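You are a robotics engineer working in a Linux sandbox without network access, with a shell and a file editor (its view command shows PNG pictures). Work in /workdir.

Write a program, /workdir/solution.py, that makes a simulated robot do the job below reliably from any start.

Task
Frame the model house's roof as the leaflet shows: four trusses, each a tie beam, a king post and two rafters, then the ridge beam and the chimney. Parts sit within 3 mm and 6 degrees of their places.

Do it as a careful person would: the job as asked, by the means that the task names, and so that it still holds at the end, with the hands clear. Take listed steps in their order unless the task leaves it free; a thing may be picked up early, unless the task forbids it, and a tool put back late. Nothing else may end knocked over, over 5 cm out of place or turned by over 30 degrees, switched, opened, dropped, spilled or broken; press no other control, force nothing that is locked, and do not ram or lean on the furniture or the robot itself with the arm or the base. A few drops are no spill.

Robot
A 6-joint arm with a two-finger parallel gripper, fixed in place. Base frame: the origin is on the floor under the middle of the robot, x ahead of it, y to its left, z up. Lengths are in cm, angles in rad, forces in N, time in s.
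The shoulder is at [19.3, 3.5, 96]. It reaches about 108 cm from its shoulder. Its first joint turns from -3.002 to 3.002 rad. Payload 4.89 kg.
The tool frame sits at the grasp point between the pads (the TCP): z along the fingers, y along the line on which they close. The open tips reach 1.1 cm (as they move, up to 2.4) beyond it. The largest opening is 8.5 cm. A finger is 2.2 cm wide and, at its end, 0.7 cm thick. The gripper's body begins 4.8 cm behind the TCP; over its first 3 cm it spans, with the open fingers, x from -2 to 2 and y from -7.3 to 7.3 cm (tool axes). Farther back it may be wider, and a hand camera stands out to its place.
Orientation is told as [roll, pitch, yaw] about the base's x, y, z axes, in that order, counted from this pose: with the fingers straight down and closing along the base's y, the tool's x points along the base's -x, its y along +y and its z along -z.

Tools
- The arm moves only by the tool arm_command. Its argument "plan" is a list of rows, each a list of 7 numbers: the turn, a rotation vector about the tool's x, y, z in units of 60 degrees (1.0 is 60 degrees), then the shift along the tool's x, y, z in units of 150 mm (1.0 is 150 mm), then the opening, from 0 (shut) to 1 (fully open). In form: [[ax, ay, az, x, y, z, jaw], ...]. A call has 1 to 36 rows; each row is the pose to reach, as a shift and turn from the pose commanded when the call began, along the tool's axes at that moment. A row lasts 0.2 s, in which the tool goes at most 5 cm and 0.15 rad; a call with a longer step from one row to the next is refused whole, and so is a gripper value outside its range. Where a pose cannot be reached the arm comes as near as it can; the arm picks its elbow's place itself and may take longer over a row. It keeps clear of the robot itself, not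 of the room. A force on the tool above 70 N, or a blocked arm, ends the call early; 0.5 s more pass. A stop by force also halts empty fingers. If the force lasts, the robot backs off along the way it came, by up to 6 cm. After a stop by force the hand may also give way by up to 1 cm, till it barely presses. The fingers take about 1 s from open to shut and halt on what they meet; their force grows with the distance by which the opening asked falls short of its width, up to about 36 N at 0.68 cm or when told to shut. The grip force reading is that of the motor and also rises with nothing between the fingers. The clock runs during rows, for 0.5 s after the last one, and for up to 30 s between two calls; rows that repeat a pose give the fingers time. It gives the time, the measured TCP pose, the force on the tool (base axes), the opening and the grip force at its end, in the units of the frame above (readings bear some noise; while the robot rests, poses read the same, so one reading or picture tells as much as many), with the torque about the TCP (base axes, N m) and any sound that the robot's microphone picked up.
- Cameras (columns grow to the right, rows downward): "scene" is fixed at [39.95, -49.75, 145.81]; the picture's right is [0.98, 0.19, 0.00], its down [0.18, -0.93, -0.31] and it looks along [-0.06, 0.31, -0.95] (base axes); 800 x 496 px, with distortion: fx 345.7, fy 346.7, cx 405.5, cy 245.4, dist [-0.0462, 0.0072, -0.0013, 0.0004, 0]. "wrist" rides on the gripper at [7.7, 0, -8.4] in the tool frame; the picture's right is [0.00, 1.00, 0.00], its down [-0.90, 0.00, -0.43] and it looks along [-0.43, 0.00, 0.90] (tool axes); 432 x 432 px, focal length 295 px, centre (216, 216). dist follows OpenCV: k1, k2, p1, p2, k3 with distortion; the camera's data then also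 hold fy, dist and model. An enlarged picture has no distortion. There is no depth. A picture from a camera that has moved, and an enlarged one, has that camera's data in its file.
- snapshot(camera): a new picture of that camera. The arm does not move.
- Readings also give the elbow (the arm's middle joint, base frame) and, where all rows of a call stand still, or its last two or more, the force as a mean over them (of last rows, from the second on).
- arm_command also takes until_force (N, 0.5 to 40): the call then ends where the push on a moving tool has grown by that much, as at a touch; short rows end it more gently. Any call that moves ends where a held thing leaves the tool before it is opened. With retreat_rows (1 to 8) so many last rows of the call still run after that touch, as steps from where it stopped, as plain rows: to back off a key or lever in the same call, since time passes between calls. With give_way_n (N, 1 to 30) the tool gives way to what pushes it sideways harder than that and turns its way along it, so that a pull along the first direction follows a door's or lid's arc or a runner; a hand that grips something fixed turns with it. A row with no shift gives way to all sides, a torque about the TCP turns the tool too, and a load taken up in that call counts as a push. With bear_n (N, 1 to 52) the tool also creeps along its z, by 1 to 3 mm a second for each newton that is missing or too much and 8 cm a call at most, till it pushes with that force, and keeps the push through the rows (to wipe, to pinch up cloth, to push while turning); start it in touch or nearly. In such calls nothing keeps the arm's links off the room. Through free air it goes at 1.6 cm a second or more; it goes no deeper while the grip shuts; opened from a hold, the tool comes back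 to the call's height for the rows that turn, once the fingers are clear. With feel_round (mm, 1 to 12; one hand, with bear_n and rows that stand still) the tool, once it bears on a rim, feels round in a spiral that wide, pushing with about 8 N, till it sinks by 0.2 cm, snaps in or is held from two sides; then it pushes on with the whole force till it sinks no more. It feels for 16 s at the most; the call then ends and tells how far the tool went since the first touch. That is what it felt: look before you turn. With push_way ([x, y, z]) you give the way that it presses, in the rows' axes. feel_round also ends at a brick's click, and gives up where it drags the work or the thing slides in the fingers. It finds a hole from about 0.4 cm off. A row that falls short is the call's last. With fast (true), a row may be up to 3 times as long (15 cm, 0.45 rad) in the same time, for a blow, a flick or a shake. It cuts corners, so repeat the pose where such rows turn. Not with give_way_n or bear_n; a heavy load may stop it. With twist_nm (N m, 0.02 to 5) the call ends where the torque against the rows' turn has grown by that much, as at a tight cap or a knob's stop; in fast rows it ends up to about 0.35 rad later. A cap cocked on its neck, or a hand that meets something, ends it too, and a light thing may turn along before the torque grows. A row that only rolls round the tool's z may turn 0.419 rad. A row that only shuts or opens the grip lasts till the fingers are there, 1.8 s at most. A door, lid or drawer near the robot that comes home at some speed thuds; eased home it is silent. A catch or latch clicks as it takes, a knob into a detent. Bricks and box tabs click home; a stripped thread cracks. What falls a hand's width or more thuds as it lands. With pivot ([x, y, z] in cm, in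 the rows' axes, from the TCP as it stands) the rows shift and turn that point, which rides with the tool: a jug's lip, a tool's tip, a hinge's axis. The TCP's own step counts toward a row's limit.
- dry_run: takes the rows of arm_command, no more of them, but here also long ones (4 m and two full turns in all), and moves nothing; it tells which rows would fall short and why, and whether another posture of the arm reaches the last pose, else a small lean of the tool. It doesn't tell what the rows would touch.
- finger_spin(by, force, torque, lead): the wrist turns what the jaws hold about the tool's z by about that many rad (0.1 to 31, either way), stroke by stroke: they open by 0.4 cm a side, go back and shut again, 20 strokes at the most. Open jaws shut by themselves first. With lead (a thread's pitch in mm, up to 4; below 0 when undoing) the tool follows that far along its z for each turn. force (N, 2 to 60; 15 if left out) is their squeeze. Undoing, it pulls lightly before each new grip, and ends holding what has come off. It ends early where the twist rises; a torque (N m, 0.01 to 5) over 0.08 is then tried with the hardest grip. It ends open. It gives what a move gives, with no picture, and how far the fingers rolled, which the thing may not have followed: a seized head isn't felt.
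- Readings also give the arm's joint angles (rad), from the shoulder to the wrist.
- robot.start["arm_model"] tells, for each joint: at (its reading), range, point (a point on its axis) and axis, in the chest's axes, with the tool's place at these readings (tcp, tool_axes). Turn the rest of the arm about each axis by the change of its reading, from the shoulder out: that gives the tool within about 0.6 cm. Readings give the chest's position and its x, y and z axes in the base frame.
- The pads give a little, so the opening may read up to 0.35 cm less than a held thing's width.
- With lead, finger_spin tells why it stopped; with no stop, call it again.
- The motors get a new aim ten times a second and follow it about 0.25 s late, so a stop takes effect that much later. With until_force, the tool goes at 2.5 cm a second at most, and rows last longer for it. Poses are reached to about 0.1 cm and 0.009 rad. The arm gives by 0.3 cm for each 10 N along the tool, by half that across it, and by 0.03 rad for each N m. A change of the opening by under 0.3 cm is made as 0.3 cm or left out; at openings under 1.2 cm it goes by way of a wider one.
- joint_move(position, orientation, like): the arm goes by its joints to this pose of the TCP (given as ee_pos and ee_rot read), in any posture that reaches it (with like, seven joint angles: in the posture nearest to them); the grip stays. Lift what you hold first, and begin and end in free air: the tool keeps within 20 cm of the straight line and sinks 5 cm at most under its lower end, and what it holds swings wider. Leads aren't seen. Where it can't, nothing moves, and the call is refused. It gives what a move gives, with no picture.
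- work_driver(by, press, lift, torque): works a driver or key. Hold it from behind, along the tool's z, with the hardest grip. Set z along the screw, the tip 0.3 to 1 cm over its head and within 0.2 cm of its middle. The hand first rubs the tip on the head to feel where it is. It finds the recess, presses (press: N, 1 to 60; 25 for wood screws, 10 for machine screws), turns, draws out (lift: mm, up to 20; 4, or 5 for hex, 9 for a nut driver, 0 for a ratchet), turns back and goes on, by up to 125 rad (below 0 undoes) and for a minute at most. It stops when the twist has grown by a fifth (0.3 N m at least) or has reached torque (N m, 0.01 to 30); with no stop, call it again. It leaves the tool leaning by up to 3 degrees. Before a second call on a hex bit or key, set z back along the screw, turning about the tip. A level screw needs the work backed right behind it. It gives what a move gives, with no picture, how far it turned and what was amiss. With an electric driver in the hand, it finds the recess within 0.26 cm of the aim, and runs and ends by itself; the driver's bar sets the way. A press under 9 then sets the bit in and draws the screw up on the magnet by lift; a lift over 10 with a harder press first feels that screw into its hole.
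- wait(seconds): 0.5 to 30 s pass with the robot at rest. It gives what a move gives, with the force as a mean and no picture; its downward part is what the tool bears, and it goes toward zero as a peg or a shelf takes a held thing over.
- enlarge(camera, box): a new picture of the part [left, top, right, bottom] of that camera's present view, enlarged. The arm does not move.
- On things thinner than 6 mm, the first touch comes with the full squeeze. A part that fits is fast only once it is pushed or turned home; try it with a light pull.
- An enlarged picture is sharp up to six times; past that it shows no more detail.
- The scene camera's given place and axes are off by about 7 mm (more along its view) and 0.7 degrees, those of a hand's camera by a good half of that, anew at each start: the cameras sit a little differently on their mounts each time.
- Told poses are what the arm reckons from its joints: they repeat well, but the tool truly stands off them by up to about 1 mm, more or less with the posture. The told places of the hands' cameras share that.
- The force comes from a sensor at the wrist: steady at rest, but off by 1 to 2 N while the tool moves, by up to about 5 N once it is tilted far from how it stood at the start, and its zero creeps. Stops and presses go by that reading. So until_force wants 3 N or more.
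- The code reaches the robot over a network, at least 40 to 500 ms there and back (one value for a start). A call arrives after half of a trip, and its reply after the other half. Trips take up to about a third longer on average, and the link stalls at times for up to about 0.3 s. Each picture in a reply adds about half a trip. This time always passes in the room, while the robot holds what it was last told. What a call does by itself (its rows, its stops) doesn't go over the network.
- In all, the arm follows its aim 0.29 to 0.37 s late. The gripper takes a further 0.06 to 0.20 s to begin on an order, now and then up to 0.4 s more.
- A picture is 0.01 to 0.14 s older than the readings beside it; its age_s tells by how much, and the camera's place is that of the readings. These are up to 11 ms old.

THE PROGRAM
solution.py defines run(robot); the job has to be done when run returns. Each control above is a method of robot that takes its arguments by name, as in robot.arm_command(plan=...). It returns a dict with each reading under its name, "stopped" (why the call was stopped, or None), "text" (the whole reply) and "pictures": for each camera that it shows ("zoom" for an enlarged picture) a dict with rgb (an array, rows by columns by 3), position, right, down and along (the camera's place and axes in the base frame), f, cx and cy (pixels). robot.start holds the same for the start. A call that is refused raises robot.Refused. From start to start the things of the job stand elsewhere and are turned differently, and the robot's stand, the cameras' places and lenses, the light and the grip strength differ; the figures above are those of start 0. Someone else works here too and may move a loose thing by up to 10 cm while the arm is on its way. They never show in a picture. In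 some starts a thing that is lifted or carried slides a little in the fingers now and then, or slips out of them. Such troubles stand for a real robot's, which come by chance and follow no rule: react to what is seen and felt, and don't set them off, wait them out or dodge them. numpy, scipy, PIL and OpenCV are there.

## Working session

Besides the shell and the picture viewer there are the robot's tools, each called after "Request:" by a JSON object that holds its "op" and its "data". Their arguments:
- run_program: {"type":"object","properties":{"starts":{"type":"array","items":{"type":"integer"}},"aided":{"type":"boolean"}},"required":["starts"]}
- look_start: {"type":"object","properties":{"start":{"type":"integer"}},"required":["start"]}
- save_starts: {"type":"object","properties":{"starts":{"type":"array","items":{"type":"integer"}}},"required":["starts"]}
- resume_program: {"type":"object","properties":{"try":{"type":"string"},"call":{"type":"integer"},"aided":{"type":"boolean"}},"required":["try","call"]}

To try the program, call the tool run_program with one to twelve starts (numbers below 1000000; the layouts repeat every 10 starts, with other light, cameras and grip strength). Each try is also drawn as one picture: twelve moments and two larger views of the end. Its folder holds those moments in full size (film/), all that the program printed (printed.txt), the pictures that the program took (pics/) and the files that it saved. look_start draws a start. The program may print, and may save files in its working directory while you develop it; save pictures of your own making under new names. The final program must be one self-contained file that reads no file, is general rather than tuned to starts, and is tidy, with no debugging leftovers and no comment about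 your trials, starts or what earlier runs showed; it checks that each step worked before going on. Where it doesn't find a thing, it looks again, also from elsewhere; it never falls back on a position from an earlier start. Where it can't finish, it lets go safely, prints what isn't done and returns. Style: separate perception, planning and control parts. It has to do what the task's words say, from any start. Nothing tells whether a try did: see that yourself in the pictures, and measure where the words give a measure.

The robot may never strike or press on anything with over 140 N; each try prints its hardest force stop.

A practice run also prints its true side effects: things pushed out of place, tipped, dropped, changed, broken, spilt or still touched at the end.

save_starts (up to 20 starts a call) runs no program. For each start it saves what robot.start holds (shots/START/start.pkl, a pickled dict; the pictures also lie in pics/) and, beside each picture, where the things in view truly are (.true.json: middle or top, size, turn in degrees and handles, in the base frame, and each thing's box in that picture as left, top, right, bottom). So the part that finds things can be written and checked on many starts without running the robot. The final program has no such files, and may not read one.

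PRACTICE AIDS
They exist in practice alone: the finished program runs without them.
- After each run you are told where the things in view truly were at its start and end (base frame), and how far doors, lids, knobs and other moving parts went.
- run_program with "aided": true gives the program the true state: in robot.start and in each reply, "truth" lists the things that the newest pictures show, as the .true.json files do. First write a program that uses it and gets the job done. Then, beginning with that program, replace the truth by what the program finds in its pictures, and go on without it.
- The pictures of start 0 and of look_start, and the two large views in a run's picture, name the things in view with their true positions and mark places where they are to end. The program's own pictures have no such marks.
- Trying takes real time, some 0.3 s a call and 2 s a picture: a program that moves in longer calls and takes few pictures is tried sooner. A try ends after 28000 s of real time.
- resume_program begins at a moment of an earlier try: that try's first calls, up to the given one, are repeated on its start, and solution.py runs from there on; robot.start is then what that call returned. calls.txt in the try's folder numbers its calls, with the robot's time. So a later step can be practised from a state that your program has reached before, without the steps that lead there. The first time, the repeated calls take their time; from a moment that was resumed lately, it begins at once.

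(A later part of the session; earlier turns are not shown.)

```bash
cd /workdir && cp -r src dev/src_030 && dev/lg 026_start72 859 1221 175 | grep -v "press\|grip" | head -120
```

```text
[859] PUT ridge beam
[860] SABOTAGE 24 None
[860] !!! Trying again: let go on purpose.
[860] DROP ridge [46.6 44.7 93.2] house frame [-2.3 -0.4 19.3]
[867] detect ridge [] missing 1 3.2s
[875] detect ridge [([45.4, 32.9, 80.3], 0.86, False)] missing 0 9.5s
[879] examine pic 271 ridge True 0.87 False [45.45 32.86 80.2][-82.6 30.7 -89.4] moved [0.03 0.06 -0.01][-0.6 -0.1 0.]
[879] route ridge [45.5 32.9 80.2] inf [] 0.3s
[879] route ridge [45.5 32.9 80.2] 11.4 [(1.7, 3.3, None, 'lean 45 camz -0.71'), (1.5, 3.1, 'house', 'lean 45 camz 0.71')] 0.8s
[879] TAKE ridge [45.45 32.86 80.2][-82.6 30.7 -89.4] tip [6.4 0.4 0.] lean 15 camz 0.24
[881] follow pic 272 ridge True 0.91 False [45.46 32.85 80.11][-82.5 30.5 -89.4] moved [0.05 0.08 0.][0.1 -0. -0.2]
[884] PUT None
[887] sight pic 273 load 0.82 slid [-0.3 0.88] 2.6 off [-1.04 -0.11 2.58] [0.3 -2.3 -0.]
[891] sight pic 274 load 0.94 slid [-0. 0.01] -0.1 off [-0.03 -0.01 -0.24] [-0. 0. -0.]
[894] follow pic 275 ridge True 0.56 False [63.37 29. 84.64][75.1 89.9 -138.5] moved [0.07 0.05 0.05][-0.1 -0.1 0.1]
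[894] route ridge [63.4 29. 84.6] 8.3 [(1.5, 3.1, 'house', 'lean 45 camz 0.71')] 0.1s
[894] TAKE ridge [63.37 29. 84.64][75.1 89.9 -138.5] tip [2.1 0. 0.1] lean 45 camz -0.71
[898] follow pic 276 ridge False 0.17 False [63.37 29. 84.64][75.1 89.9 -138.5] moved [0. 0. 0.][0. 0. -0.]
[902] tell_apart 0 -> 5 
[902] examine pic 278 ridge True 0.63 True [63.79 29.95 84.71][9.1 -90. -8.2] moved [-0.07 -1.03 0.18][34.5 -0. 179.9]
[902] !!! Trying again: a ridge is not where it was.
[902] route ridge [63.8 30. 84.7] 5.3 [(1.5, 3.1, 'house', 'lean 45 camz 0.71')] 0.2s
[902] TAKE ridge [63.79 29.95 84.71][9.1 -90. -8.2] tip [-2.1 0. -0.1] lean 45 camz -0.71
[905] follow pic 279 ridge True 0.58 True [64.06 29.61 84.71][48.1 -90. -81.3] moved [0. -0.35 -0.27][-34.2 0. -0.]
[909] examine pic 281 ridge True 0.83 True [63.94 29.7 84.71][33.4 -90. -67.1] moved [0. 0.01 0.15][-0.4 0. -0.]
[909] !!! Trying again: a ridge is not where it was.
[909] route ridge [63.9 29.7 84.7] 5.4 [(1.5, 3.1, 'house', 'lean 45 camz 0.71')] 0.1s
[909] TAKE ridge [63.94 29.7 84.71][33.4 -90. -67.1] tip [-6.4 0. 0.4] lean 45 camz -0.71
[912] follow pic 282 ridge False 0.50 True [63.94 29.7 84.71][33.4 -90. -67.1] moved [0. 0. 0.][-0. 0. 0.]
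[916] examine pic 284 ridge True 0.87 True [63.82 29.77 84.71][158.7 -90. 166.6] moved [0. -0.01 0.14][-0.9 -0. 0.]
[916] !!! Trying again: a ridge is not where it was.
[916] TAKE STOCK
[922] ROOF house 0.84 [0.02 0.04] [0.64, 0.57, 0.55, 0.81, 0.72, 0.72, 0.72, 0.77, 0.89, 0.91, 0.9, 0.91, 0.92, 0.89, 0.88, 0.87]
[952] route ridge [63.9 29.7 84.7] 5.9 [(1.5, 3.1, 'house', 'lean 15 camz -0.26')] 0.5s
[952] TAKE ridge [63.92 29.66 84.71][153.1 -90. 172.1] tip [5.5 0. 1.9] lean 75 camz 0.97
[954] follow pic 303 ridge True 0.62 True [63.7 29.69 84.71][38.2 -90. -72.1] moved [-0. -0.1 0.2][0.9 0. -0.]
[958] examine pic 305 ridge True 0.75 True [63.88 29.56 84.71][21.6 -90. -56.9] moved [-0. -0. -0.23][-1.4 0. -0.]
[958] !!! Trying again: a ridge is not where it was.
[958] route ridge [63.9 29.6 84.7] 6.0 [(1.5, 3.1, 'house', 'lean 30 camz -0.50')] 0.6s
[958] TAKE ridge [63.88 29.56 84.71][21.6 -90. -56.9] tip [5.4 0. -1.] lean 60 camz 0.87
[960] follow pic 306 ridge True 0.63 True [63.94 29.63 84.71][99.5 -90. -134.2] moved [-0. 0.09 -0.01][0.7 -0. -0.]
[963] PUT ridge beam
[965] sight pic 307 load 0.85 slid [-0.07 -0.01] 0.1 house 0.89 [-0.06 -0.12] off [0.05 0.08 4.36] [0.1 0. 0.2]
[968] sight pic 308 load 0.89 slid [-0. 0.01] -0.1 house 0.91 [0.03 -0.05] off [-0. -0.02 1.74] [-0. 0.1 0.]
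[971] sight pic 309 load 0.90 slid [-0. 0.01] -0.0 house 0.93 [0. -0.01] off [0.03 -0.04 0.05] [-0. -0.1 0.2]
[974] follow pic 310 ridge True 0.92 False [47.85 46.55 88.68][-0. -0.2 138.] moved [0.09 0.04 -0.04][-0.1 -0.2 -0.]
[974] ENTER ridge beam True [0.05 0.01 0.02][-0.1 -0.1 0.]
[980] ROOF house 0.85 [-0.05 0.12] [0.74, 0.59, 0.53, 0.7, 0.76, 0.49, 0.49, 0.67, 0.88, 0.86, 0.87, 0.9, 0.87, 0.88, 0.89, 0.9, 0.89]
[980] route chimney [30.5 84.3 80.4] 5.6 [(4.0, 5.6, 'house', 'lean 0 camz 0.00')] 1.7s
[980] TAKE chimney [30.47 84.29 73.91][0. -0. 162.4] tip [0. 0. 10.9] lean 0 camz 0.00
[982] follow pic 314 chimney True 0.88 True [30.46 84.15 73.91][-0. -0. 161.9] moved [-0.04 0.14 0.][-0. -0. -0.5]
[985] PUT chimney
[986] SABOTAGE 6 None
[986] !!! Trying again: let go on purpose.
[986] DROP chimney [39.7 72.5 95.5] house frame [13.9 23.4 21.5]
[993] detect chimney [] missing 1 0.5s
[1001] detect chimney [([34.0, 90.4, 76.9], 0.53, False)] missing 0 1.6s
[1005] examine pic 323 chimney True 0.76 False [35.82 86.52 75.48][1.8 88.8 108.7] moved [0.61 -2.75 10.07][177.5 20.1 -94.7]
[1005] route chimney [33.9 92.7 75.6] inf [] 0.0s
[1005] route chimney [33.9 92.7 75.6] 14.6 [(3.56, 5.16, None, 'lean 16 camz 0.28'), (3.56, 5.16, 'holder', 'lean 45 camz 0.71'), (2.76, 4.36, 'house', 'lean 60 camz 0.87')] 4
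[1005] TAKE chimney [35.82 86.52 75.48][1.8 88.8 108.7] tip [0.5 0. 6.1] lean 16 camz 0.28
[1007] follow pic 324 chimney True 0.72 False [35.72 86.76 75.37][5.6 88.4 112.5] moved [0.11 0.02 0.26][-0. -0.4 0.1]
[1010] PUT None
[1011] !!! Trying again: a part slipped out of the fingers.
[1011] DROP chimney [33.8 92.9 78.9] house frame [25.1 41.4 4.9]
[1018] detect chimney [([34.9, 91.5, 75.4], 0.68, True)] missing 0 0.9s
[1018] route chimney [34.9 91.5 75.4] 10.4 [(3.56, 5.16, 'holder', 'lean 60 camz 0.87'), (2.76, 4.36, 'house', 'lean 60 camz 0.87')] 1.1s
[1018] route chimney [34.9 91.5 75.4] 10.4 [(3.56, 5.16, 'holder', 'lean 60 camz 0.87'), (2.76, 4.36, 'house', 'lean 60 camz 0.87')] 4.4s
[1018] TAKE chimney [32.13 97.42 75.25][0. 88.8 -65.2] tip [0.2 0. 9.9] lean 29 camz -0.48
[1020] follow pic 328 chimney True 0.66 True [32.01 97.52 75.25][0. 88.8 -64.5] moved [-0. -0.07 -0.14][-0.7 0. 0.]
[1024] examine pic 330 chimney True 0.93 False [37.71 85.47 75.38][-36.3 89. 79.] moved [0.15 -0.05 13.32][-179.8 2. 0.6]
[1024] !!! Trying again: a chimney is not where it was.
[1024] route chimney [34.9 91.3 75.5] inf [] 0.0s
[1024] route chimney [34.9 91.3 75.5] 14.6 [(3.56, 5.16, None, 'lean 16 camz 0.28'), (3.56, 5.16, 'holder', 'lean 45 camz 0.71'), (2.76, 4.36, 'house', 'lean 60 camz 0.87')] 4
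[1024] TAKE chimney [37.71 85.47 75.38][-36.3 89. 79.] tip [0.2 0. 6.1] lean 16 camz 0.27
[1026] follow pic 331 chimney True 0.97 False [37.72 85.45 75.32][-30.7 88.8 84.7] moved [0.05 -0. -0.03][-0.1 -0.2 -0.]
[1029] PUT None
[1030] !!! Trying again: a part slipped out of the fingers.
[1030] DROP chimney [36.5 89.2 93.8] house frame [24.1 36.9 19.8]
[1037] detect chimney [([34.7, 90.9, 75.5], 0.71, False)] missing 0 0.9s
[1041] examine pic 336 chimney True 0.75 False [31.74 96.65 75.59][128.4 89.2 66.] moved [-0.05 0.01 -0.03][-0.1 -0.2 -0.]
[1041] route chimney [34.8 90.9 75.5] 10.5 [(3.56, 5.16, 'holder', 'lean 60 camz 0.87'), (2.76, 4.36, 'house', 'lean 60 camz 0.87')] 0.9s
[1041] route chimney [34.8 90.9 75.5] 10.5 [(3.56, 5.16, 'holder', 'lean 60 camz 0.87'), (2.76, 4.36, 'house', 'lean 60 camz 0.87')] 1.2s
[1041] TAKE chimney [31.74 96.65 75.59][128.4 89.2 66.] tip [-0. 0. 6.] lean 30 camz -0.51
[1043] follow pic 337 chimney True 0.74 False [31.62 96.89 75.53][101.3 89.4 39.] moved [0.07 0. -0.26][0. -0.4 -0.1]
[1046] PUT holder
[1049] sight pic 338 load 0.48 slid [-0.05 -0.] -2.4 holder 0.76 [0.04 -0.26] off [-0.25 0.03 4.96] [0.4 2.5 0.]
[1058] examine pic 341 holder False 0.40 True [29.61 77.94 73.89][-0. -0. 133.9] moved [-0. -0. 0.][-0. 0. 0.]
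[1058] LOSE holder [29.6 77.9 74.9] 0.40
[1058] !!! Trying again: the holder may have moved.
[1064] detect holder [] missing 1 0.0s
[1072] detect holder [] missing 1 0.1s
[1072] TAKE STOCK
[1078] ROOF house 0.87 [0.08 0.06] [0.46, 0.09, 0.64, 0.81, -0.11, -0.11, 0.17, 0.71, 0.92, 0.53, 0.0, 0.91, 0.89, 0.91, 0.84, 0.0, 0.28]
[1082] examine pic 353 rafter False 0.30 False [37.35 48.55 83.14][-0.1 0.1 -131.8] moved [-0. -0. 0.][-0. 0. -0.]
[1082] LOSE rafter [37.4 48.5 83.1] 0.30
[1086] examine pic 355 rafter True 0.64 False [39. 49.9 83.46][-27.6 41.2 15.1] moved [-2.16 -5.67 0.32][-27.7 41.1 147.]
[1090] examine pic 357 rafter False 0.00 False [49.3 52.86 83.13][0.1 -0. 48.] moved [0. 0. 0.][0. 0. -0.]
[1090] LOSE rafter [49.3 52.9 83.1] 0.00
[1120] LOSE rafter [39. 49.9 83.5] 0.47
[1120] detect holder [([29.6, 77.9, 74.9], 0.87, True)] missing 0 0.7s
[1120] detect rafter [([38.4, 47.5, 81.0], 0.7, False), ([49.4, 52.9, 82.9], 0.9, False)] missing 1 7.0s
[1126] detect rafter [([41.9, 44.7, 83.2], 0.76, False)] missing 0 1.6s
[1126] PUT ASIDE
[1130] DROP chimney [63.4 29. 76.3] house frame [-2.6 -23.5 2.4]
[1137] detect chimney [([63.2, 28.8, 75.5], 0.7, False)] missing 0 0.9s
[1141] tell_apart 0 -> 10 FLIPPED
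[1141] ENTER rafter 3 on the chimney's side True [-0.03 0.06 0.01][0.1 0.1 -0.2]
[1141] examine pic 380 rafter True 0.90 False [41.84 44.49 83.14][-0. 0.1 -132.2] moved [-0.21 0.05 0.04][-176.6 -1. -178.4]
[1145] ENTER rafter 3 on the far side True [0.01 -0.06 0.01][0.3 -0.1 -0.2]
[1145] examine pic 382 rafter True 0.93 False [49.35 52.83 83.14][0.4 -0.1 47.7] moved [-0.02 -0. 0.21][-1.9 2.3 0.6]
[1149] ENTER rafter 4 on the chimney's side True [-0.02 0.08 0.02][-0. 0.3 -0.2]
[1149] examine pic 384 rafter True 0.92 False [37.39 48.48 83.16][-0.1 0.3 -132.2] moved [-1.91 0.1 -1.71][157.3 -48.7 162.7]
[1153] examine pic 386 chimney True 0.72 False [67.77 33.39 75.77][167.7 88.8 32.6] moved [-0.16 -0.02 0.07][0. -0. 0.7]
[1153] route chimney [63.2 28.8 75.6] 10.1 [(3.56, 5.16, 'holder', 'lean 45 camz 0.71'), (2.76, 4.36, 'house', 'lean 60 camz 0.87')] 1.4s
[1153] route chimney [63.2 28.8 75.6] 10.1 [(3.56, 5.16, 'holder', 'lean 45 camz 0.71'), (2.76, 4.36, 'house', 'lean 60 camz 0.87')] 1.6s
[1153] TAKE chimney [67.77 33.39 75.77][167.7 88.8 32.6] tip [0.2 0. 5.8] lean 46 camz -0.72
[1155] follow pic 387 chimney True 0.56 False [67.83 33.43 75.67][173.8 88.9 38.7] moved [0.1 0.02 -0.07][-0. -0. -0.1]
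[1158] PUT holder
[1162] PUT ASIDE
```

```bash
cd /workdir && ls && wc -l src/* && cat dev/cfg.txt && cat dev/build.sh
```

```text
dev
pics
runs
shots
solution.py
src
start0
v
    19 src/00_head.py
   200 src/10_geometry.py
   222 src/20_kit.py
   208 src/30_fit.py
   196 src/32_find.py
    73 src/33_beams.py
   392 src/34_scene.py
   212 src/40_motion.py
   365 src/50_plan.py
   128 src/60_control.py
   149 src/70_survey.py
   283 src/80_job.py
  2447 total
dict(setbacks=8,resume=['/workdir/runs/026_start75/ck612.pkl','/workdir/runs/026_start78/ck802.pkl'])
#!/bin/bash
# dev/build.sh [extra files]: joins the sources (and a development tail) into solution.py
cd /workdir && cat src/*.py "$@" > solution.py && python3 -c "import ast;ast.parse(open('solution.py').read())" && wc -l solution.py
```

```bash
cd /workdir && cat src/00_head.py src/10_geometry.py src/20_kit.py
```

```text
"""Frames the model house's roof in the leaflet's order.

Four tie beams, four king posts, the four rafters on the chimney's side, the other four, the ridge
beam and the chimney. A part that lies the wrong way for its place is first stood in a square socket
and taken anew.

The file runs from geometry and the kit's drawings over perception, planning and control to the job
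itself. Lengths are in cm, angles in rad. A pose is a 4 x 4 matrix.
"""
import contextlib
import copy
import functools
import itertools

import cv2
import numpy as np
from scipy.spatial import ConvexHull, cKDTree
from scipy.spatial.transform import Rotation


# ======================================================================================================
# Geometry
# ======================================================================================================

X, Y, Z = np.eye(3)
DEG = np.pi / 180
inv = np.linalg.inv


def unit(v):
    v = np.asarray(v, float)
    return v / np.maximum(np.linalg.norm(v, axis=-1, keepdims=True), 1e-12)


def pose(rotation=np.eye(3), position=(0, 0, 0)):
    T = np.eye(4)
    T[:3, :3], T[:3, 3] = rotation, position
    return T


def shift(*position):
    return pose(position=np.ravel(position))


def turn(axis, angle=1.0):
    return pose(cv2.Rodrigues(np.asarray(axis, float) * angle)[0])


def frame(y, z, position=(0, 0, 0)):
    """The pose with this z axis whose y axis lies as near to y as it can."""
    z = unit(z)
    x = unit(np.cross(y, z))
    return pose(np.column_stack([x, np.cross(z, x), z]), position)


def apply(T, points):
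    return np.asarray(points, float) @ T[:3, :3].T + T[:3, 3]


def rotation_vector(T):
    return Rotation.from_matrix(T[:3, :3]).as_rotvec()


def apart(A, B):
    """Distance and angle between two poses."""
    cosine = (np.trace(A[:3, :3].T @ B[:3, :3]) - 1) / 2
    return np.linalg.norm(A[:3, 3] - B[:3, 3]), np.arccos(np.clip(cosine, -1, 1))


def blend(A, B, share):
    return pose((A @ turn(rotation_vector(inv(A) @ B), share))[:3, :3], A[:3, 3] + share * (B[:3, 3] - A[:3, 3]))


def box(x0, x1, y0, y1, z0, z1):
    return np.array(list(itertools.product((x0, x1), (y0, y1), (z0, z1))), float)


def prism(outline, half_width):
    """An outline in the x-z plane, drawn out along y."""
    return np.array([(x, y, z) for x, z in outline for y in (-half_width, half_width)], float)


def rings(x, y, levels, sides=20):
    """A round, upright solid through circles given as (radius, height)."""
    angles = np.arange(sides) * 2 * np.pi / sides
    return np.array([(x + r * np.cos(a), y + r * np.sin(a), z) for r, z in levels for a in angles])


def scattered(points, count):
    """So many of the points, each as far as can be from those before it."""
    distance, chosen = np.linalg.norm(points - points.mean(0), axis=1), []
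    for _ in range(count):
        chosen.append(points[distance.argmax()])
        to_last = np.linalg.norm(points - chosen[-1], axis=1)
        distance = np.minimum(distance, to_last) if len(chosen) > 1 else to_last
    return np.array(chosen)


def faces_of(points):
    """Planes (n, d) of a convex hull, with n . p + d <= 0 inside, and its edges as (i, j, n1, n2)."""
    hull = ConvexHull(points)
    edges = {}
    for a, neighbours in enumerate(hull.neighbors):
        for b in neighbours:
            if hull.equations[a, :3] @ hull.equations[b, :3] < 0.9999:
                ends = tuple(sorted(set(hull.simplices[a]) & set(hull.simplices[b])))
                edges[ends] = (*ends, hull.equations[a, :3], hull.equations[b, :3])
    first = np.unique(np.round(hull.equations, 5) + 0.0, axis=0, return_index=True)[1]
    return hull.equations[first], [edges[key] for key in sorted(edges)]


def steps(a, b, spacing):
    """Evenly spaced points between two points, the ends left out."""
    count = int(np.ceil(np.linalg.norm(b - a) / spacing))
    return a + np.outer((np.arange(count) + 0.5) / count, b - a)


class Shape:
    """A rigid body made of convex blocks and round pegs, with the rims of holes drawn on its faces.

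    blocks and pegs are lists of corner points; a rim is (closed outline, normal of its face).
    """

    def __init__(self, blocks, pegs=(), rims=(), spacing=0.23):
        self.hulls = [np.asarray(points, float) for points in (*blocks, *pegs)]
        self.block_count = len(blocks)
        described = [faces_of(points) for points in self.hulls]
        self.planes = [planes for planes, _ in described]
        self.corners = np.vstack(self.hulls)
        self.centre = (self.corners.min(0) + self.corners.max(0)) / 2
        self.radius = np.linalg.norm(self.corners - self.centre, axis=1).max()
        self.balls = np.array([(*p.mean(0), np.linalg.norm(p - p.mean(0), axis=1).max()) for p in self.hulls])
        self.thickness = np.array([np.ptp(points, axis=0).min() for points in self.hulls])
        self._sample_edges(described, rims, spacing)
        self._sample_surface(described)

    def depth(self, points, skip=None):
        """About the distance of points from the body; below zero inside."""
        found = [(points @ planes[:, :3].T + planes[:, 3]).max(1) for k, planes in enumerate(self.planes) if k != skip]
        return np.min(found, axis=0) if found else np.full(len(points), np.inf)

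    def _exposed(self, k, point, normal, other):
        """The normal of the surface that truly meets an edge of block k where a neighbour hides its own."""
        for j, planes in enumerate(self.planes[:self.block_count]):
            height = planes[:, :3] @ point + planes[:, 3]
            through = planes[np.abs(height) < 0.01, :3]
            if j != k and height.max() < 0.01 and len(through) and (through @ normal).min() < -0.99:
                beside = through[(through @ normal > -0.99) & (through @ other > 0.3)]
                return beside[0] if len(beside) else -normal
        return normal

    def _sample_edges(self, described, rims, spacing):
        rows = []
        for k, (points, (_, edges)) in enumerate(zip(self.hulls, described)):
            is_peg = k >= self.block_count
            for i, j, n1, n2 in edges:
                along = unit(points[j] - points[i])
                for p in steps(points[i], points[j], 0.13 if is_peg else spacing):
                    if is_peg:
                        if p[2] > points[:, 2].min() + 0.01:
                            rows.append((*p, *along, *n1, *n2, PEG, k))
                        continue
                    m1, m2 = self._exposed(k, p, n1, n2), self._exposed(k, p, n2, n1)
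                    if m1 @ m2 < 0.99:
                        rows.append((*p, *along, *m1, *m2, CORNER, k))
        for outline, normal in rims:
            for a, b in zip(outline, np.roll(outline, -1, axis=0)):
                rows += [(*p, *unit(b - a), *normal, *normal, RIM, 0) for p in steps(a, b, 0.13)]
        self._edges = np.array(rows)
        self.keep_edges(slice(None))

    def keep_edges(self, which):
        self._edges = self._edges[which]
        self.edge_points, self.edge_along, self.edge_n1, self.edge_n2 = np.split(self._edges[:, :12], 4, axis=1)
        self.edge_kind, self.edge_hull = self._edges[:, 12:].astype(int).T

    def _sample_surface(self, described):
        found, spacing = [], max(0.35, self.radius / 45)
        for k, (points, (planes, edges)) in enumerate(zip(self.hulls, described)):
            if k >= self.block_count:
                low, high = points.min(0), points.max(0)
                cloud = rings(*(low + high)[:2] / 2, [((high - low)[0] / 2, z) for z in
                                                      np.arange(high[2], low[2], -spacing)], 6)
            else:
                grid = np.stack(np.meshgrid(*[np.arange(a + 0.05, b, spacing) for a, b in
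                                              zip(points.min(0), points.max(0))]), -1).reshape(-1, 3)
                height = grid @ planes[:, :3].T + planes[:, 3]
                nearest, below = height.argmax(1), height.max(1)
                skin = (grid - below[:, None] * planes[nearest, :3])[(below < 0) & (below > -spacing)]
                cloud = np.vstack([points, skin, *[steps(points[i], points[j], spacing) for i, j, _, _ in edges]])
            found.append(cloud[self.depth(cloud, skip=k) > -0.02])
        self.surface = np.vstack(found)

    def meet(self, k, eye, rays, inset=0.0):
        """How far along each ray from the eye, in the body's own frame, hull k begins; infinite where it is missed."""
        planes = self.planes[k]
        rate = rays @ planes[:, :3].T
        meet = -(planes[:, :3] @ eye + planes[:, 3] + inset) / np.where(np.abs(rate) < 1e-9, 1e-9, rate)
        enter = np.where(rate <= -1e-9, meet, 0).max(-1)
        return np.where(enter < np.where(rate > -1e-9, meet, np.inf).min(-1), enter, np.inf)

    def hides(self, T, eye, points):
        """Which of the points this body, standing at T, hides from the eye."""
        back = inv(T)
        eye, points = apply(back, eye), apply(back, points)
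        length = np.linalg.norm(points - eye, axis=1)
        rays = (points - eye) / length[:, None]
        to_balls = self.balls[:, :3] - eye
        reach = rays @ to_balls.T
        near = ((to_balls ** 2).sum(1) - reach ** 2 < self.balls[:, 3] ** 2) & (reach - self.balls[:, 3] < length[:, None])
        hidden = np.zeros(len(points), bool)
        for k in np.flatnonzero(near.any(0)):
            which = np.flatnonzero(near[:, k])
            hidden[which] |= self.meet(k, eye, rays[which], 0.015) < length[which] - 0.03
        return hidden


CORNER, PEG, RIM = range(3)


# ======================================================================================================
# The kit: what its pieces look like, how they can rest and where they belong
# ======================================================================================================

TRUSS_Y = (-9.0, -3.0, 3.0, 9.0)
BASE_TOP, WALL_X, WALL_TOP, WALL_DOWEL_TOP = 1.2, 9.2, 5.2, 7.7
TIE_TOP, RIDGE_HEIGHT = WALL_TOP + 1.4, 1.7
SOCKET_X, SOCKET_TOP, HOLDER_TOP, SOCKET_DEPTH = -12.4, 3.2, 2.0, 2.0
POST_TENON, POST_ARM_TOP, POST_ARM_X, POST_TOP = 1.2, 4.75, 1.8, 8.5
POST_PITCH, STAND_TOP, RACK_PLATE = 4.7, 1.8, 0.6
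RAFTER_END, RAFTER_TOP, RAFTER_BLOCK = 4.775, 2.6, 1.6
FOOT_KNEE, HEAD_KNEE = RAFTER_END - 2.1, -RAFTER_END + 1.85
FOOT_HOLE, HEAD_HOLE = RAFTER_END - 1.2, -RAFTER_END + 0.95
RAFTER_RISE = 2 * RAFTER_TOP - RAFTER_BLOCK
RAFTER_SLOPE = np.arctan2(RAFTER_RISE, FOOT_KNEE - HEAD_KNEE)
CHIMNEY_TENON = 1.95
LEAFLET_DEPTH = 14.6


def dowel(x, y, z0, z1, radius=0.27):
    return rings(x, y, [(radius, z0), (radius, z1 - 0.2), (radius - 0.1, z1)])


def round_hole(x, z, side, radius=0.32):
    return rings(x, 0, [(radius, z)], 16), side * Z


def square_hole(x, z, side, half):
    return np.array([(x + a * half, b * half, z) for a, b in ((-1, -1), (1, -1), (1, 1), (-1, 1))]), side * Z


def house_shape():
    """Origin on the table midway between the walls; the chimney's socket lies towards -x."""
    walls = [box(x - 0.8, x + 0.8, -10.5, 10.5, BASE_TOP, WALL_TOP) for x in (-WALL_X, WALL_X)]
    socket = box(SOCKET_X - 1.7, SOCKET_X + 1.7, -2.2, 2.2, BASE_TOP, SOCKET_TOP)
    dowels = [dowel(x, y, WALL_TOP, WALL_DOWEL_TOP) for x in (-WALL_X, WALL_X) for y in TRUSS_Y]
    return Shape([box(-15, 11.5, -11.5, 11.5, 0, BASE_TOP), *walls, socket], dowels,
                 [square_hole(SOCKET_X, SOCKET_TOP, 1, 0.84)], 0.37)


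def tie_shape():
    rims = [rim for s in (1, -1) for rim in (round_hole(-WALL_X, 0.7 * s, s, 0.31), round_hole(WALL_X, 0.7 * s, s, 0.31),
                                             square_hole(0, 0.7 * s, s, 0.41))]
    return Shape([box(-10.4, 10.4, -0.7, 0.7, -0.7, 0.7)], rims=rims, spacing=0.37)


def ridge_shape():
    rims = [round_hole(x, RIDGE_HEIGHT / 2 * s, s, 0.33) for s in (1, -1) for x in TRUSS_Y]
    return Shape([box(-10.8, 10.8, -0.75, 0.75, -RIDGE_HEIGHT / 2, RIDGE_HEIGHT / 2)], rims=rims, spacing=0.37)


def post_shape():
    """Origin at the end of the tenon; the arms reach along x."""
    arms = [prism([(0.74 * s, 2.8), (2.7 * s, 4.1), (2.7 * s, POST_ARM_TOP), (0.74 * s, POST_ARM_TOP)], 0.7)
            for s in (-1, 1)]
    dowels = [dowel(0, 0, POST_TOP, 9.8)] + [dowel(s * POST_ARM_X, 0, POST_ARM_TOP, 5.92) for s in (-1, 1)]
    return Shape([box(-0.74, 0.74, -0.7, 0.7, POST_TENON, POST_TOP), *arms,
                  box(-0.38, 0.38, -0.38, 0.38, 0, POST_TENON)], dowels)


def rafter_shape():
    """Origin in the middle; the foot, which is the longer block, lies towards +x and -z."""
    low, high, block = -RAFTER_TOP, RAFTER_TOP, RAFTER_BLOCK
    bar = prism([(FOOT_KNEE, low), (FOOT_KNEE, low + block), (HEAD_KNEE, high), (HEAD_KNEE, high - block)], 0.7)
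    rims = [round_hole(FOOT_HOLE, low, -1), round_hole(FOOT_HOLE, low + block, 1),
            round_hole(HEAD_HOLE, high, 1), round_hole(HEAD_HOLE, high - block, -1)]
    return Shape([box(FOOT_KNEE, RAFTER_END, -0.7, 0.7, low, low + block), bar,
                  box(-RAFTER_END, HEAD_KNEE, -0.7, 0.7, high - block, high)], rims=rims, spacing=0.19)


def chimney_shape():
    """Origin at the end of the tenon; the broad sides face along x."""
    return Shape([box(-1.38, 1.38, -1.78, 1.78, CHIMNEY_TENON, 12.45), box(-1.6, 1.6, -2, 2, 12.45, 13),
                  box(-0.8, 0.8, -0.8, 0.8, 0, CHIMNEY_TENON)])


def rack_shape():
    pins = [dowel(x, (i - 1.5) * POST_PITCH, z, z + 0.6, 0.2) for i in range(4) for x, z in ((-3.4, RACK_PLATE), (3.95, 4.2))]
    return Shape([box(-5.03, 5.9, -9.5, 9.5, 0, RACK_PLATE), box(3.16, 4.75, -9.5, 9.5, RACK_PLATE, 4.2)], pins, spacing=0.37)


def stand_shape():
    return Shape([box(-3, 3, -9.5, 9.5, 0, 0.4), box(-2, 2, -9.5, 9.5, 0.4, STAND_TOP)], spacing=0.37)


def holder_shape():
    return Shape([box(-2.2, 2.2, -2.2, 2.2, 0, HOLDER_TOP)], rims=[square_hole(0, HOLDER_TOP, 1, 0.87)])


def leaflet_shape():
    """Origin in the middle of the lower edge; the sheet leans towards +x."""
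    sheet = prism([(0, 0.3), (0.3, 0.15), (LEAFLET_DEPTH + 0.3, 27.85), (LEAFLET_DEPTH, 28)], 21)
    return Shape([sheet, box(0.4, LEAFLET_DEPTH, -21, 21, 0, 0.3)], spacing=0.8)


SHAPES = {"house": house_shape(), "tie": tie_shape(), "ridge": ridge_shape(), "post": post_shape(),
          "rafter": rafter_shape(), "chimney": chimney_shape(), "rack": rack_shape(), "stand": stand_shape(),
          "holder": holder_shape(), "leaflet": leaflet_shape()}
COUNTS = {"house": 1, "leaflet": 1, "chimney": 1, "post": 4, "stand": 1, "rack": 2, "holder": 1, "tie": 4, "ridge": 1,
          "rafter": 8}
PARTS, BEAMS = ("tie", "post", "rafter", "ridge", "chimney"), ("tie", "ridge")


class Body:
    """One thing in the room, or one that rides with the hand.

    A built-in part has the house as its bearer. Conviction is how much the pictures so far favour the way round
    that a part is taken to be; stays are the poses in which it has been set down on its way, and mishaps count
    how often it has been left in the hand by a setback.
    """

    def __init__(self, kind, T, shape=None, rides=False):
        self.kind, self.T, self.shape, self.rides = kind, T, shape or SHAPES[kind], rides
        self.flat, self.merit, self.bearer = True, 1.0, None
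        self.sunk, self.examined, self.views = 0.0, False, []
        self.conviction, self.stays, self.mishaps = 0.0, [], 0

    def at(self, T):
        """A copy that stands elsewhere."""
        other = copy.copy(self)
        other.T = T
        return other

    @property
    def middle(self):
        return apply(self.T, self.shape.centre)

    @property
    def corners(self):
        return apply(self.T, self.shape.corners)


HALF_TURNS = [turn(axis, np.pi) for axis in (Z, X, Y)]
SYMMETRIES = {"tie": HALF_TURNS, "ridge": HALF_TURNS, "post": HALF_TURNS[:1], "chimney": HALF_TURNS[:1], "rafter": []}


class Place:
    """Where a part belongs, in the house's frame.

    The part goes down onto its pegs or into its hole by the depth; till then it keeps off its neighbours by the berth.
    Joints are (point, the place of what it meets there).
    """

    def __init__(self, name, kind, T, depth, joints=(), berth=np.zeros(3)):
        self.name, self.kind, self.depth, self.joints, self.berth = name, kind, depth, joints, berth
        self.T, self.poses = T, [T] + [T @ S for S in SYMMETRIES[kind]]


def leaflet_steps():
    """The places to be filled, step by step."""
    foot_z = TIE_TOP - POST_TENON
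    ties = [Place(f"tie beam {n}", "tie", shift(0, y, TIE_TOP - 0.7), WALL_DOWEL_TOP - WALL_TOP)
            for n, y in enumerate(TRUSS_Y, 1)]
    posts = [Place(f"king post {n}", "post", shift(0, y, foot_z), POST_TENON, [((0, y, TIE_TOP), tie)])
             for n, (y, tie) in enumerate(zip(TRUSS_Y, ties), 1)]
    rafters = [[Place(f"rafter {n} on the {name} side", "rafter",
                      shift(side * (WALL_X - FOOT_HOLE), y, TIE_TOP + RAFTER_TOP) @ turn(Z, np.pi * (side < 0)), 1.2,
                      [((side * WALL_X, y, TIE_TOP), None), ((side * POST_ARM_X, y, foot_z + POST_ARM_TOP + 1), post)],
                      0.4 * side * X)
                for n, (y, post) in enumerate(zip(TRUSS_Y, posts), 1)] for side, name in ((-1, "chimney's"), (1, "far"))]
    ridge = Place("ridge beam", "ridge", shift(0, 0, foot_z + POST_TOP + RIDGE_HEIGHT / 2) @ turn(Z, np.pi / 2), 1.3,
                  [((0, y, foot_z + POST_TOP + 1), post) for y, post in zip(TRUSS_Y, posts)])
    chimney = Place("chimney", "chimney", shift(SOCKET_X, 0, SOCKET_TOP - CHIMNEY_TENON), CHIMNEY_TENON)
    return [ties, posts, *rafters, [ridge], [chimney]]


STEPS = leaflet_steps()
# How each part stands in a square socket, counted from the middle of the socket's floor.
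STANDING = {"rafter": [turn(Y, -s * np.pi / 2) @ shift(s * RAFTER_END, 0, -s * (RAFTER_TOP - RAFTER_BLOCK / 2)) for s in (1, -1)],
            "tie": [turn(Y, -s * np.pi / 2) @ shift(s * 10.4, 0, 0) for s in (1, -1)],
            "ridge": [], "post": [np.eye(4)], "chimney": [np.eye(4)]}
# How far a rafter that stands on its foot or on its head leans over, in the holder and in the house's tighter socket.
LEANS = {("rafter", "holder"): (1.8 * DEG, 4.9 * DEG), ("rafter", "house"): (0.4 * DEG, 3.4 * DEG)}


# The hand, in the tool frame

PAD_THICKNESS = 0.1


def fingertip(gap):
    """How far the tips reach beyond the TCP."""
    return min(2.4, 1.1 + np.sqrt(5.715 ** 2 - (gap / 2 - 0.46) ** 2) - 4.28)


def hand_boxes(gap):
    """Boxes that enclose the hand, as (pose, half sizes); those of the fingers stand on the +y side only."""
    def upright(x, y0, y1, z0, z1):
        return shift(0, (y0 + y1) / 2, (z0 + z1) / 2), np.array([x, (y1 - y0) / 2, (z1 - z0) / 2])

    def link(a, b, x, radius):
        a, b = np.r_[0, a], np.r_[0, b]
        return frame(np.cross(b - a, X), b - a, (a + b) / 2), np.array([x, radius, np.linalg.norm(b - a) / 2 + 0.7 * radius])

    side, tip = gap / 2, fingertip(gap)
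    swing = np.arctan2(3.76, 4.3) - np.arcsin((side - 0.46) / 5.715)
    knuckle = (3.06 + 3.15 * np.cos(swing) + 0.41 * np.sin(swing), -8.32 + 3.15 * np.sin(swing) - 0.41 * np.cos(swing))
    heel, root = (side + 2.55, tip - 5.05), (side + 0.8, tip - 4.45)
    return [upright(1.1, side, side + 0.7, tip - 3.8, tip), upright(1.0, side + 0.7, side + 1.35, tip - 4.4, tip - 0.7),
            link(root, heel, 1.35, 0.65), link(heel, knuckle, 1.4, 0.7), link((1.27, -7.67), root, 1.95, 0.6),
            upright(2.0, -4.0, 4.0, -7.8, -4.8), upright(3.8, -4.3, 4.3, -14.2, -7.4),
            (shift(8.2, 0, -9.5) @ turn(Y, -0.445), np.array([1.8, 1.8, 1.5])),
            (shift(-5.0, 0, -9.6), np.array([1.9, 1.9, 2.1])),
            (shift(5.4, 0, -11.0) @ turn(Y, -0.445), np.array([2.2, 0.7, 0.7]))]


@functools.lru_cache(None)
def hand_shape(gap, margin=0.1):
    corners = [apply(T, box(*np.outer(half + margin, (-1, 1)).ravel())) for T, half in hand_boxes(gap)[:6]]
    return Shape(corners + [points * (1, -1, 1) for points in corners[:5]], spacing=0.5)


def pads_shape(gap):
    """The two fingertips, with only the straight edges that frame their black gripping faces."""
    tip = fingertip(gap)
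    shape = Shape([box(-1.1, 1.1, s * gap / 2, s * (gap / 2 + 0.7), tip - 3.8, tip) for s in (-1, 1)], spacing=0.1)
    x, y, z = shape.edge_points.T
    kept = (np.abs(y) < gap / 2 + 0.01) & (z > tip - 3.3) & ((np.abs(x) < 0.7) | (z < tip - 0.4))
    y += PAD_THICKNESS * np.sign(y) * (x > 1.09)
    shape.keep_edges(kept)
    return shape
```

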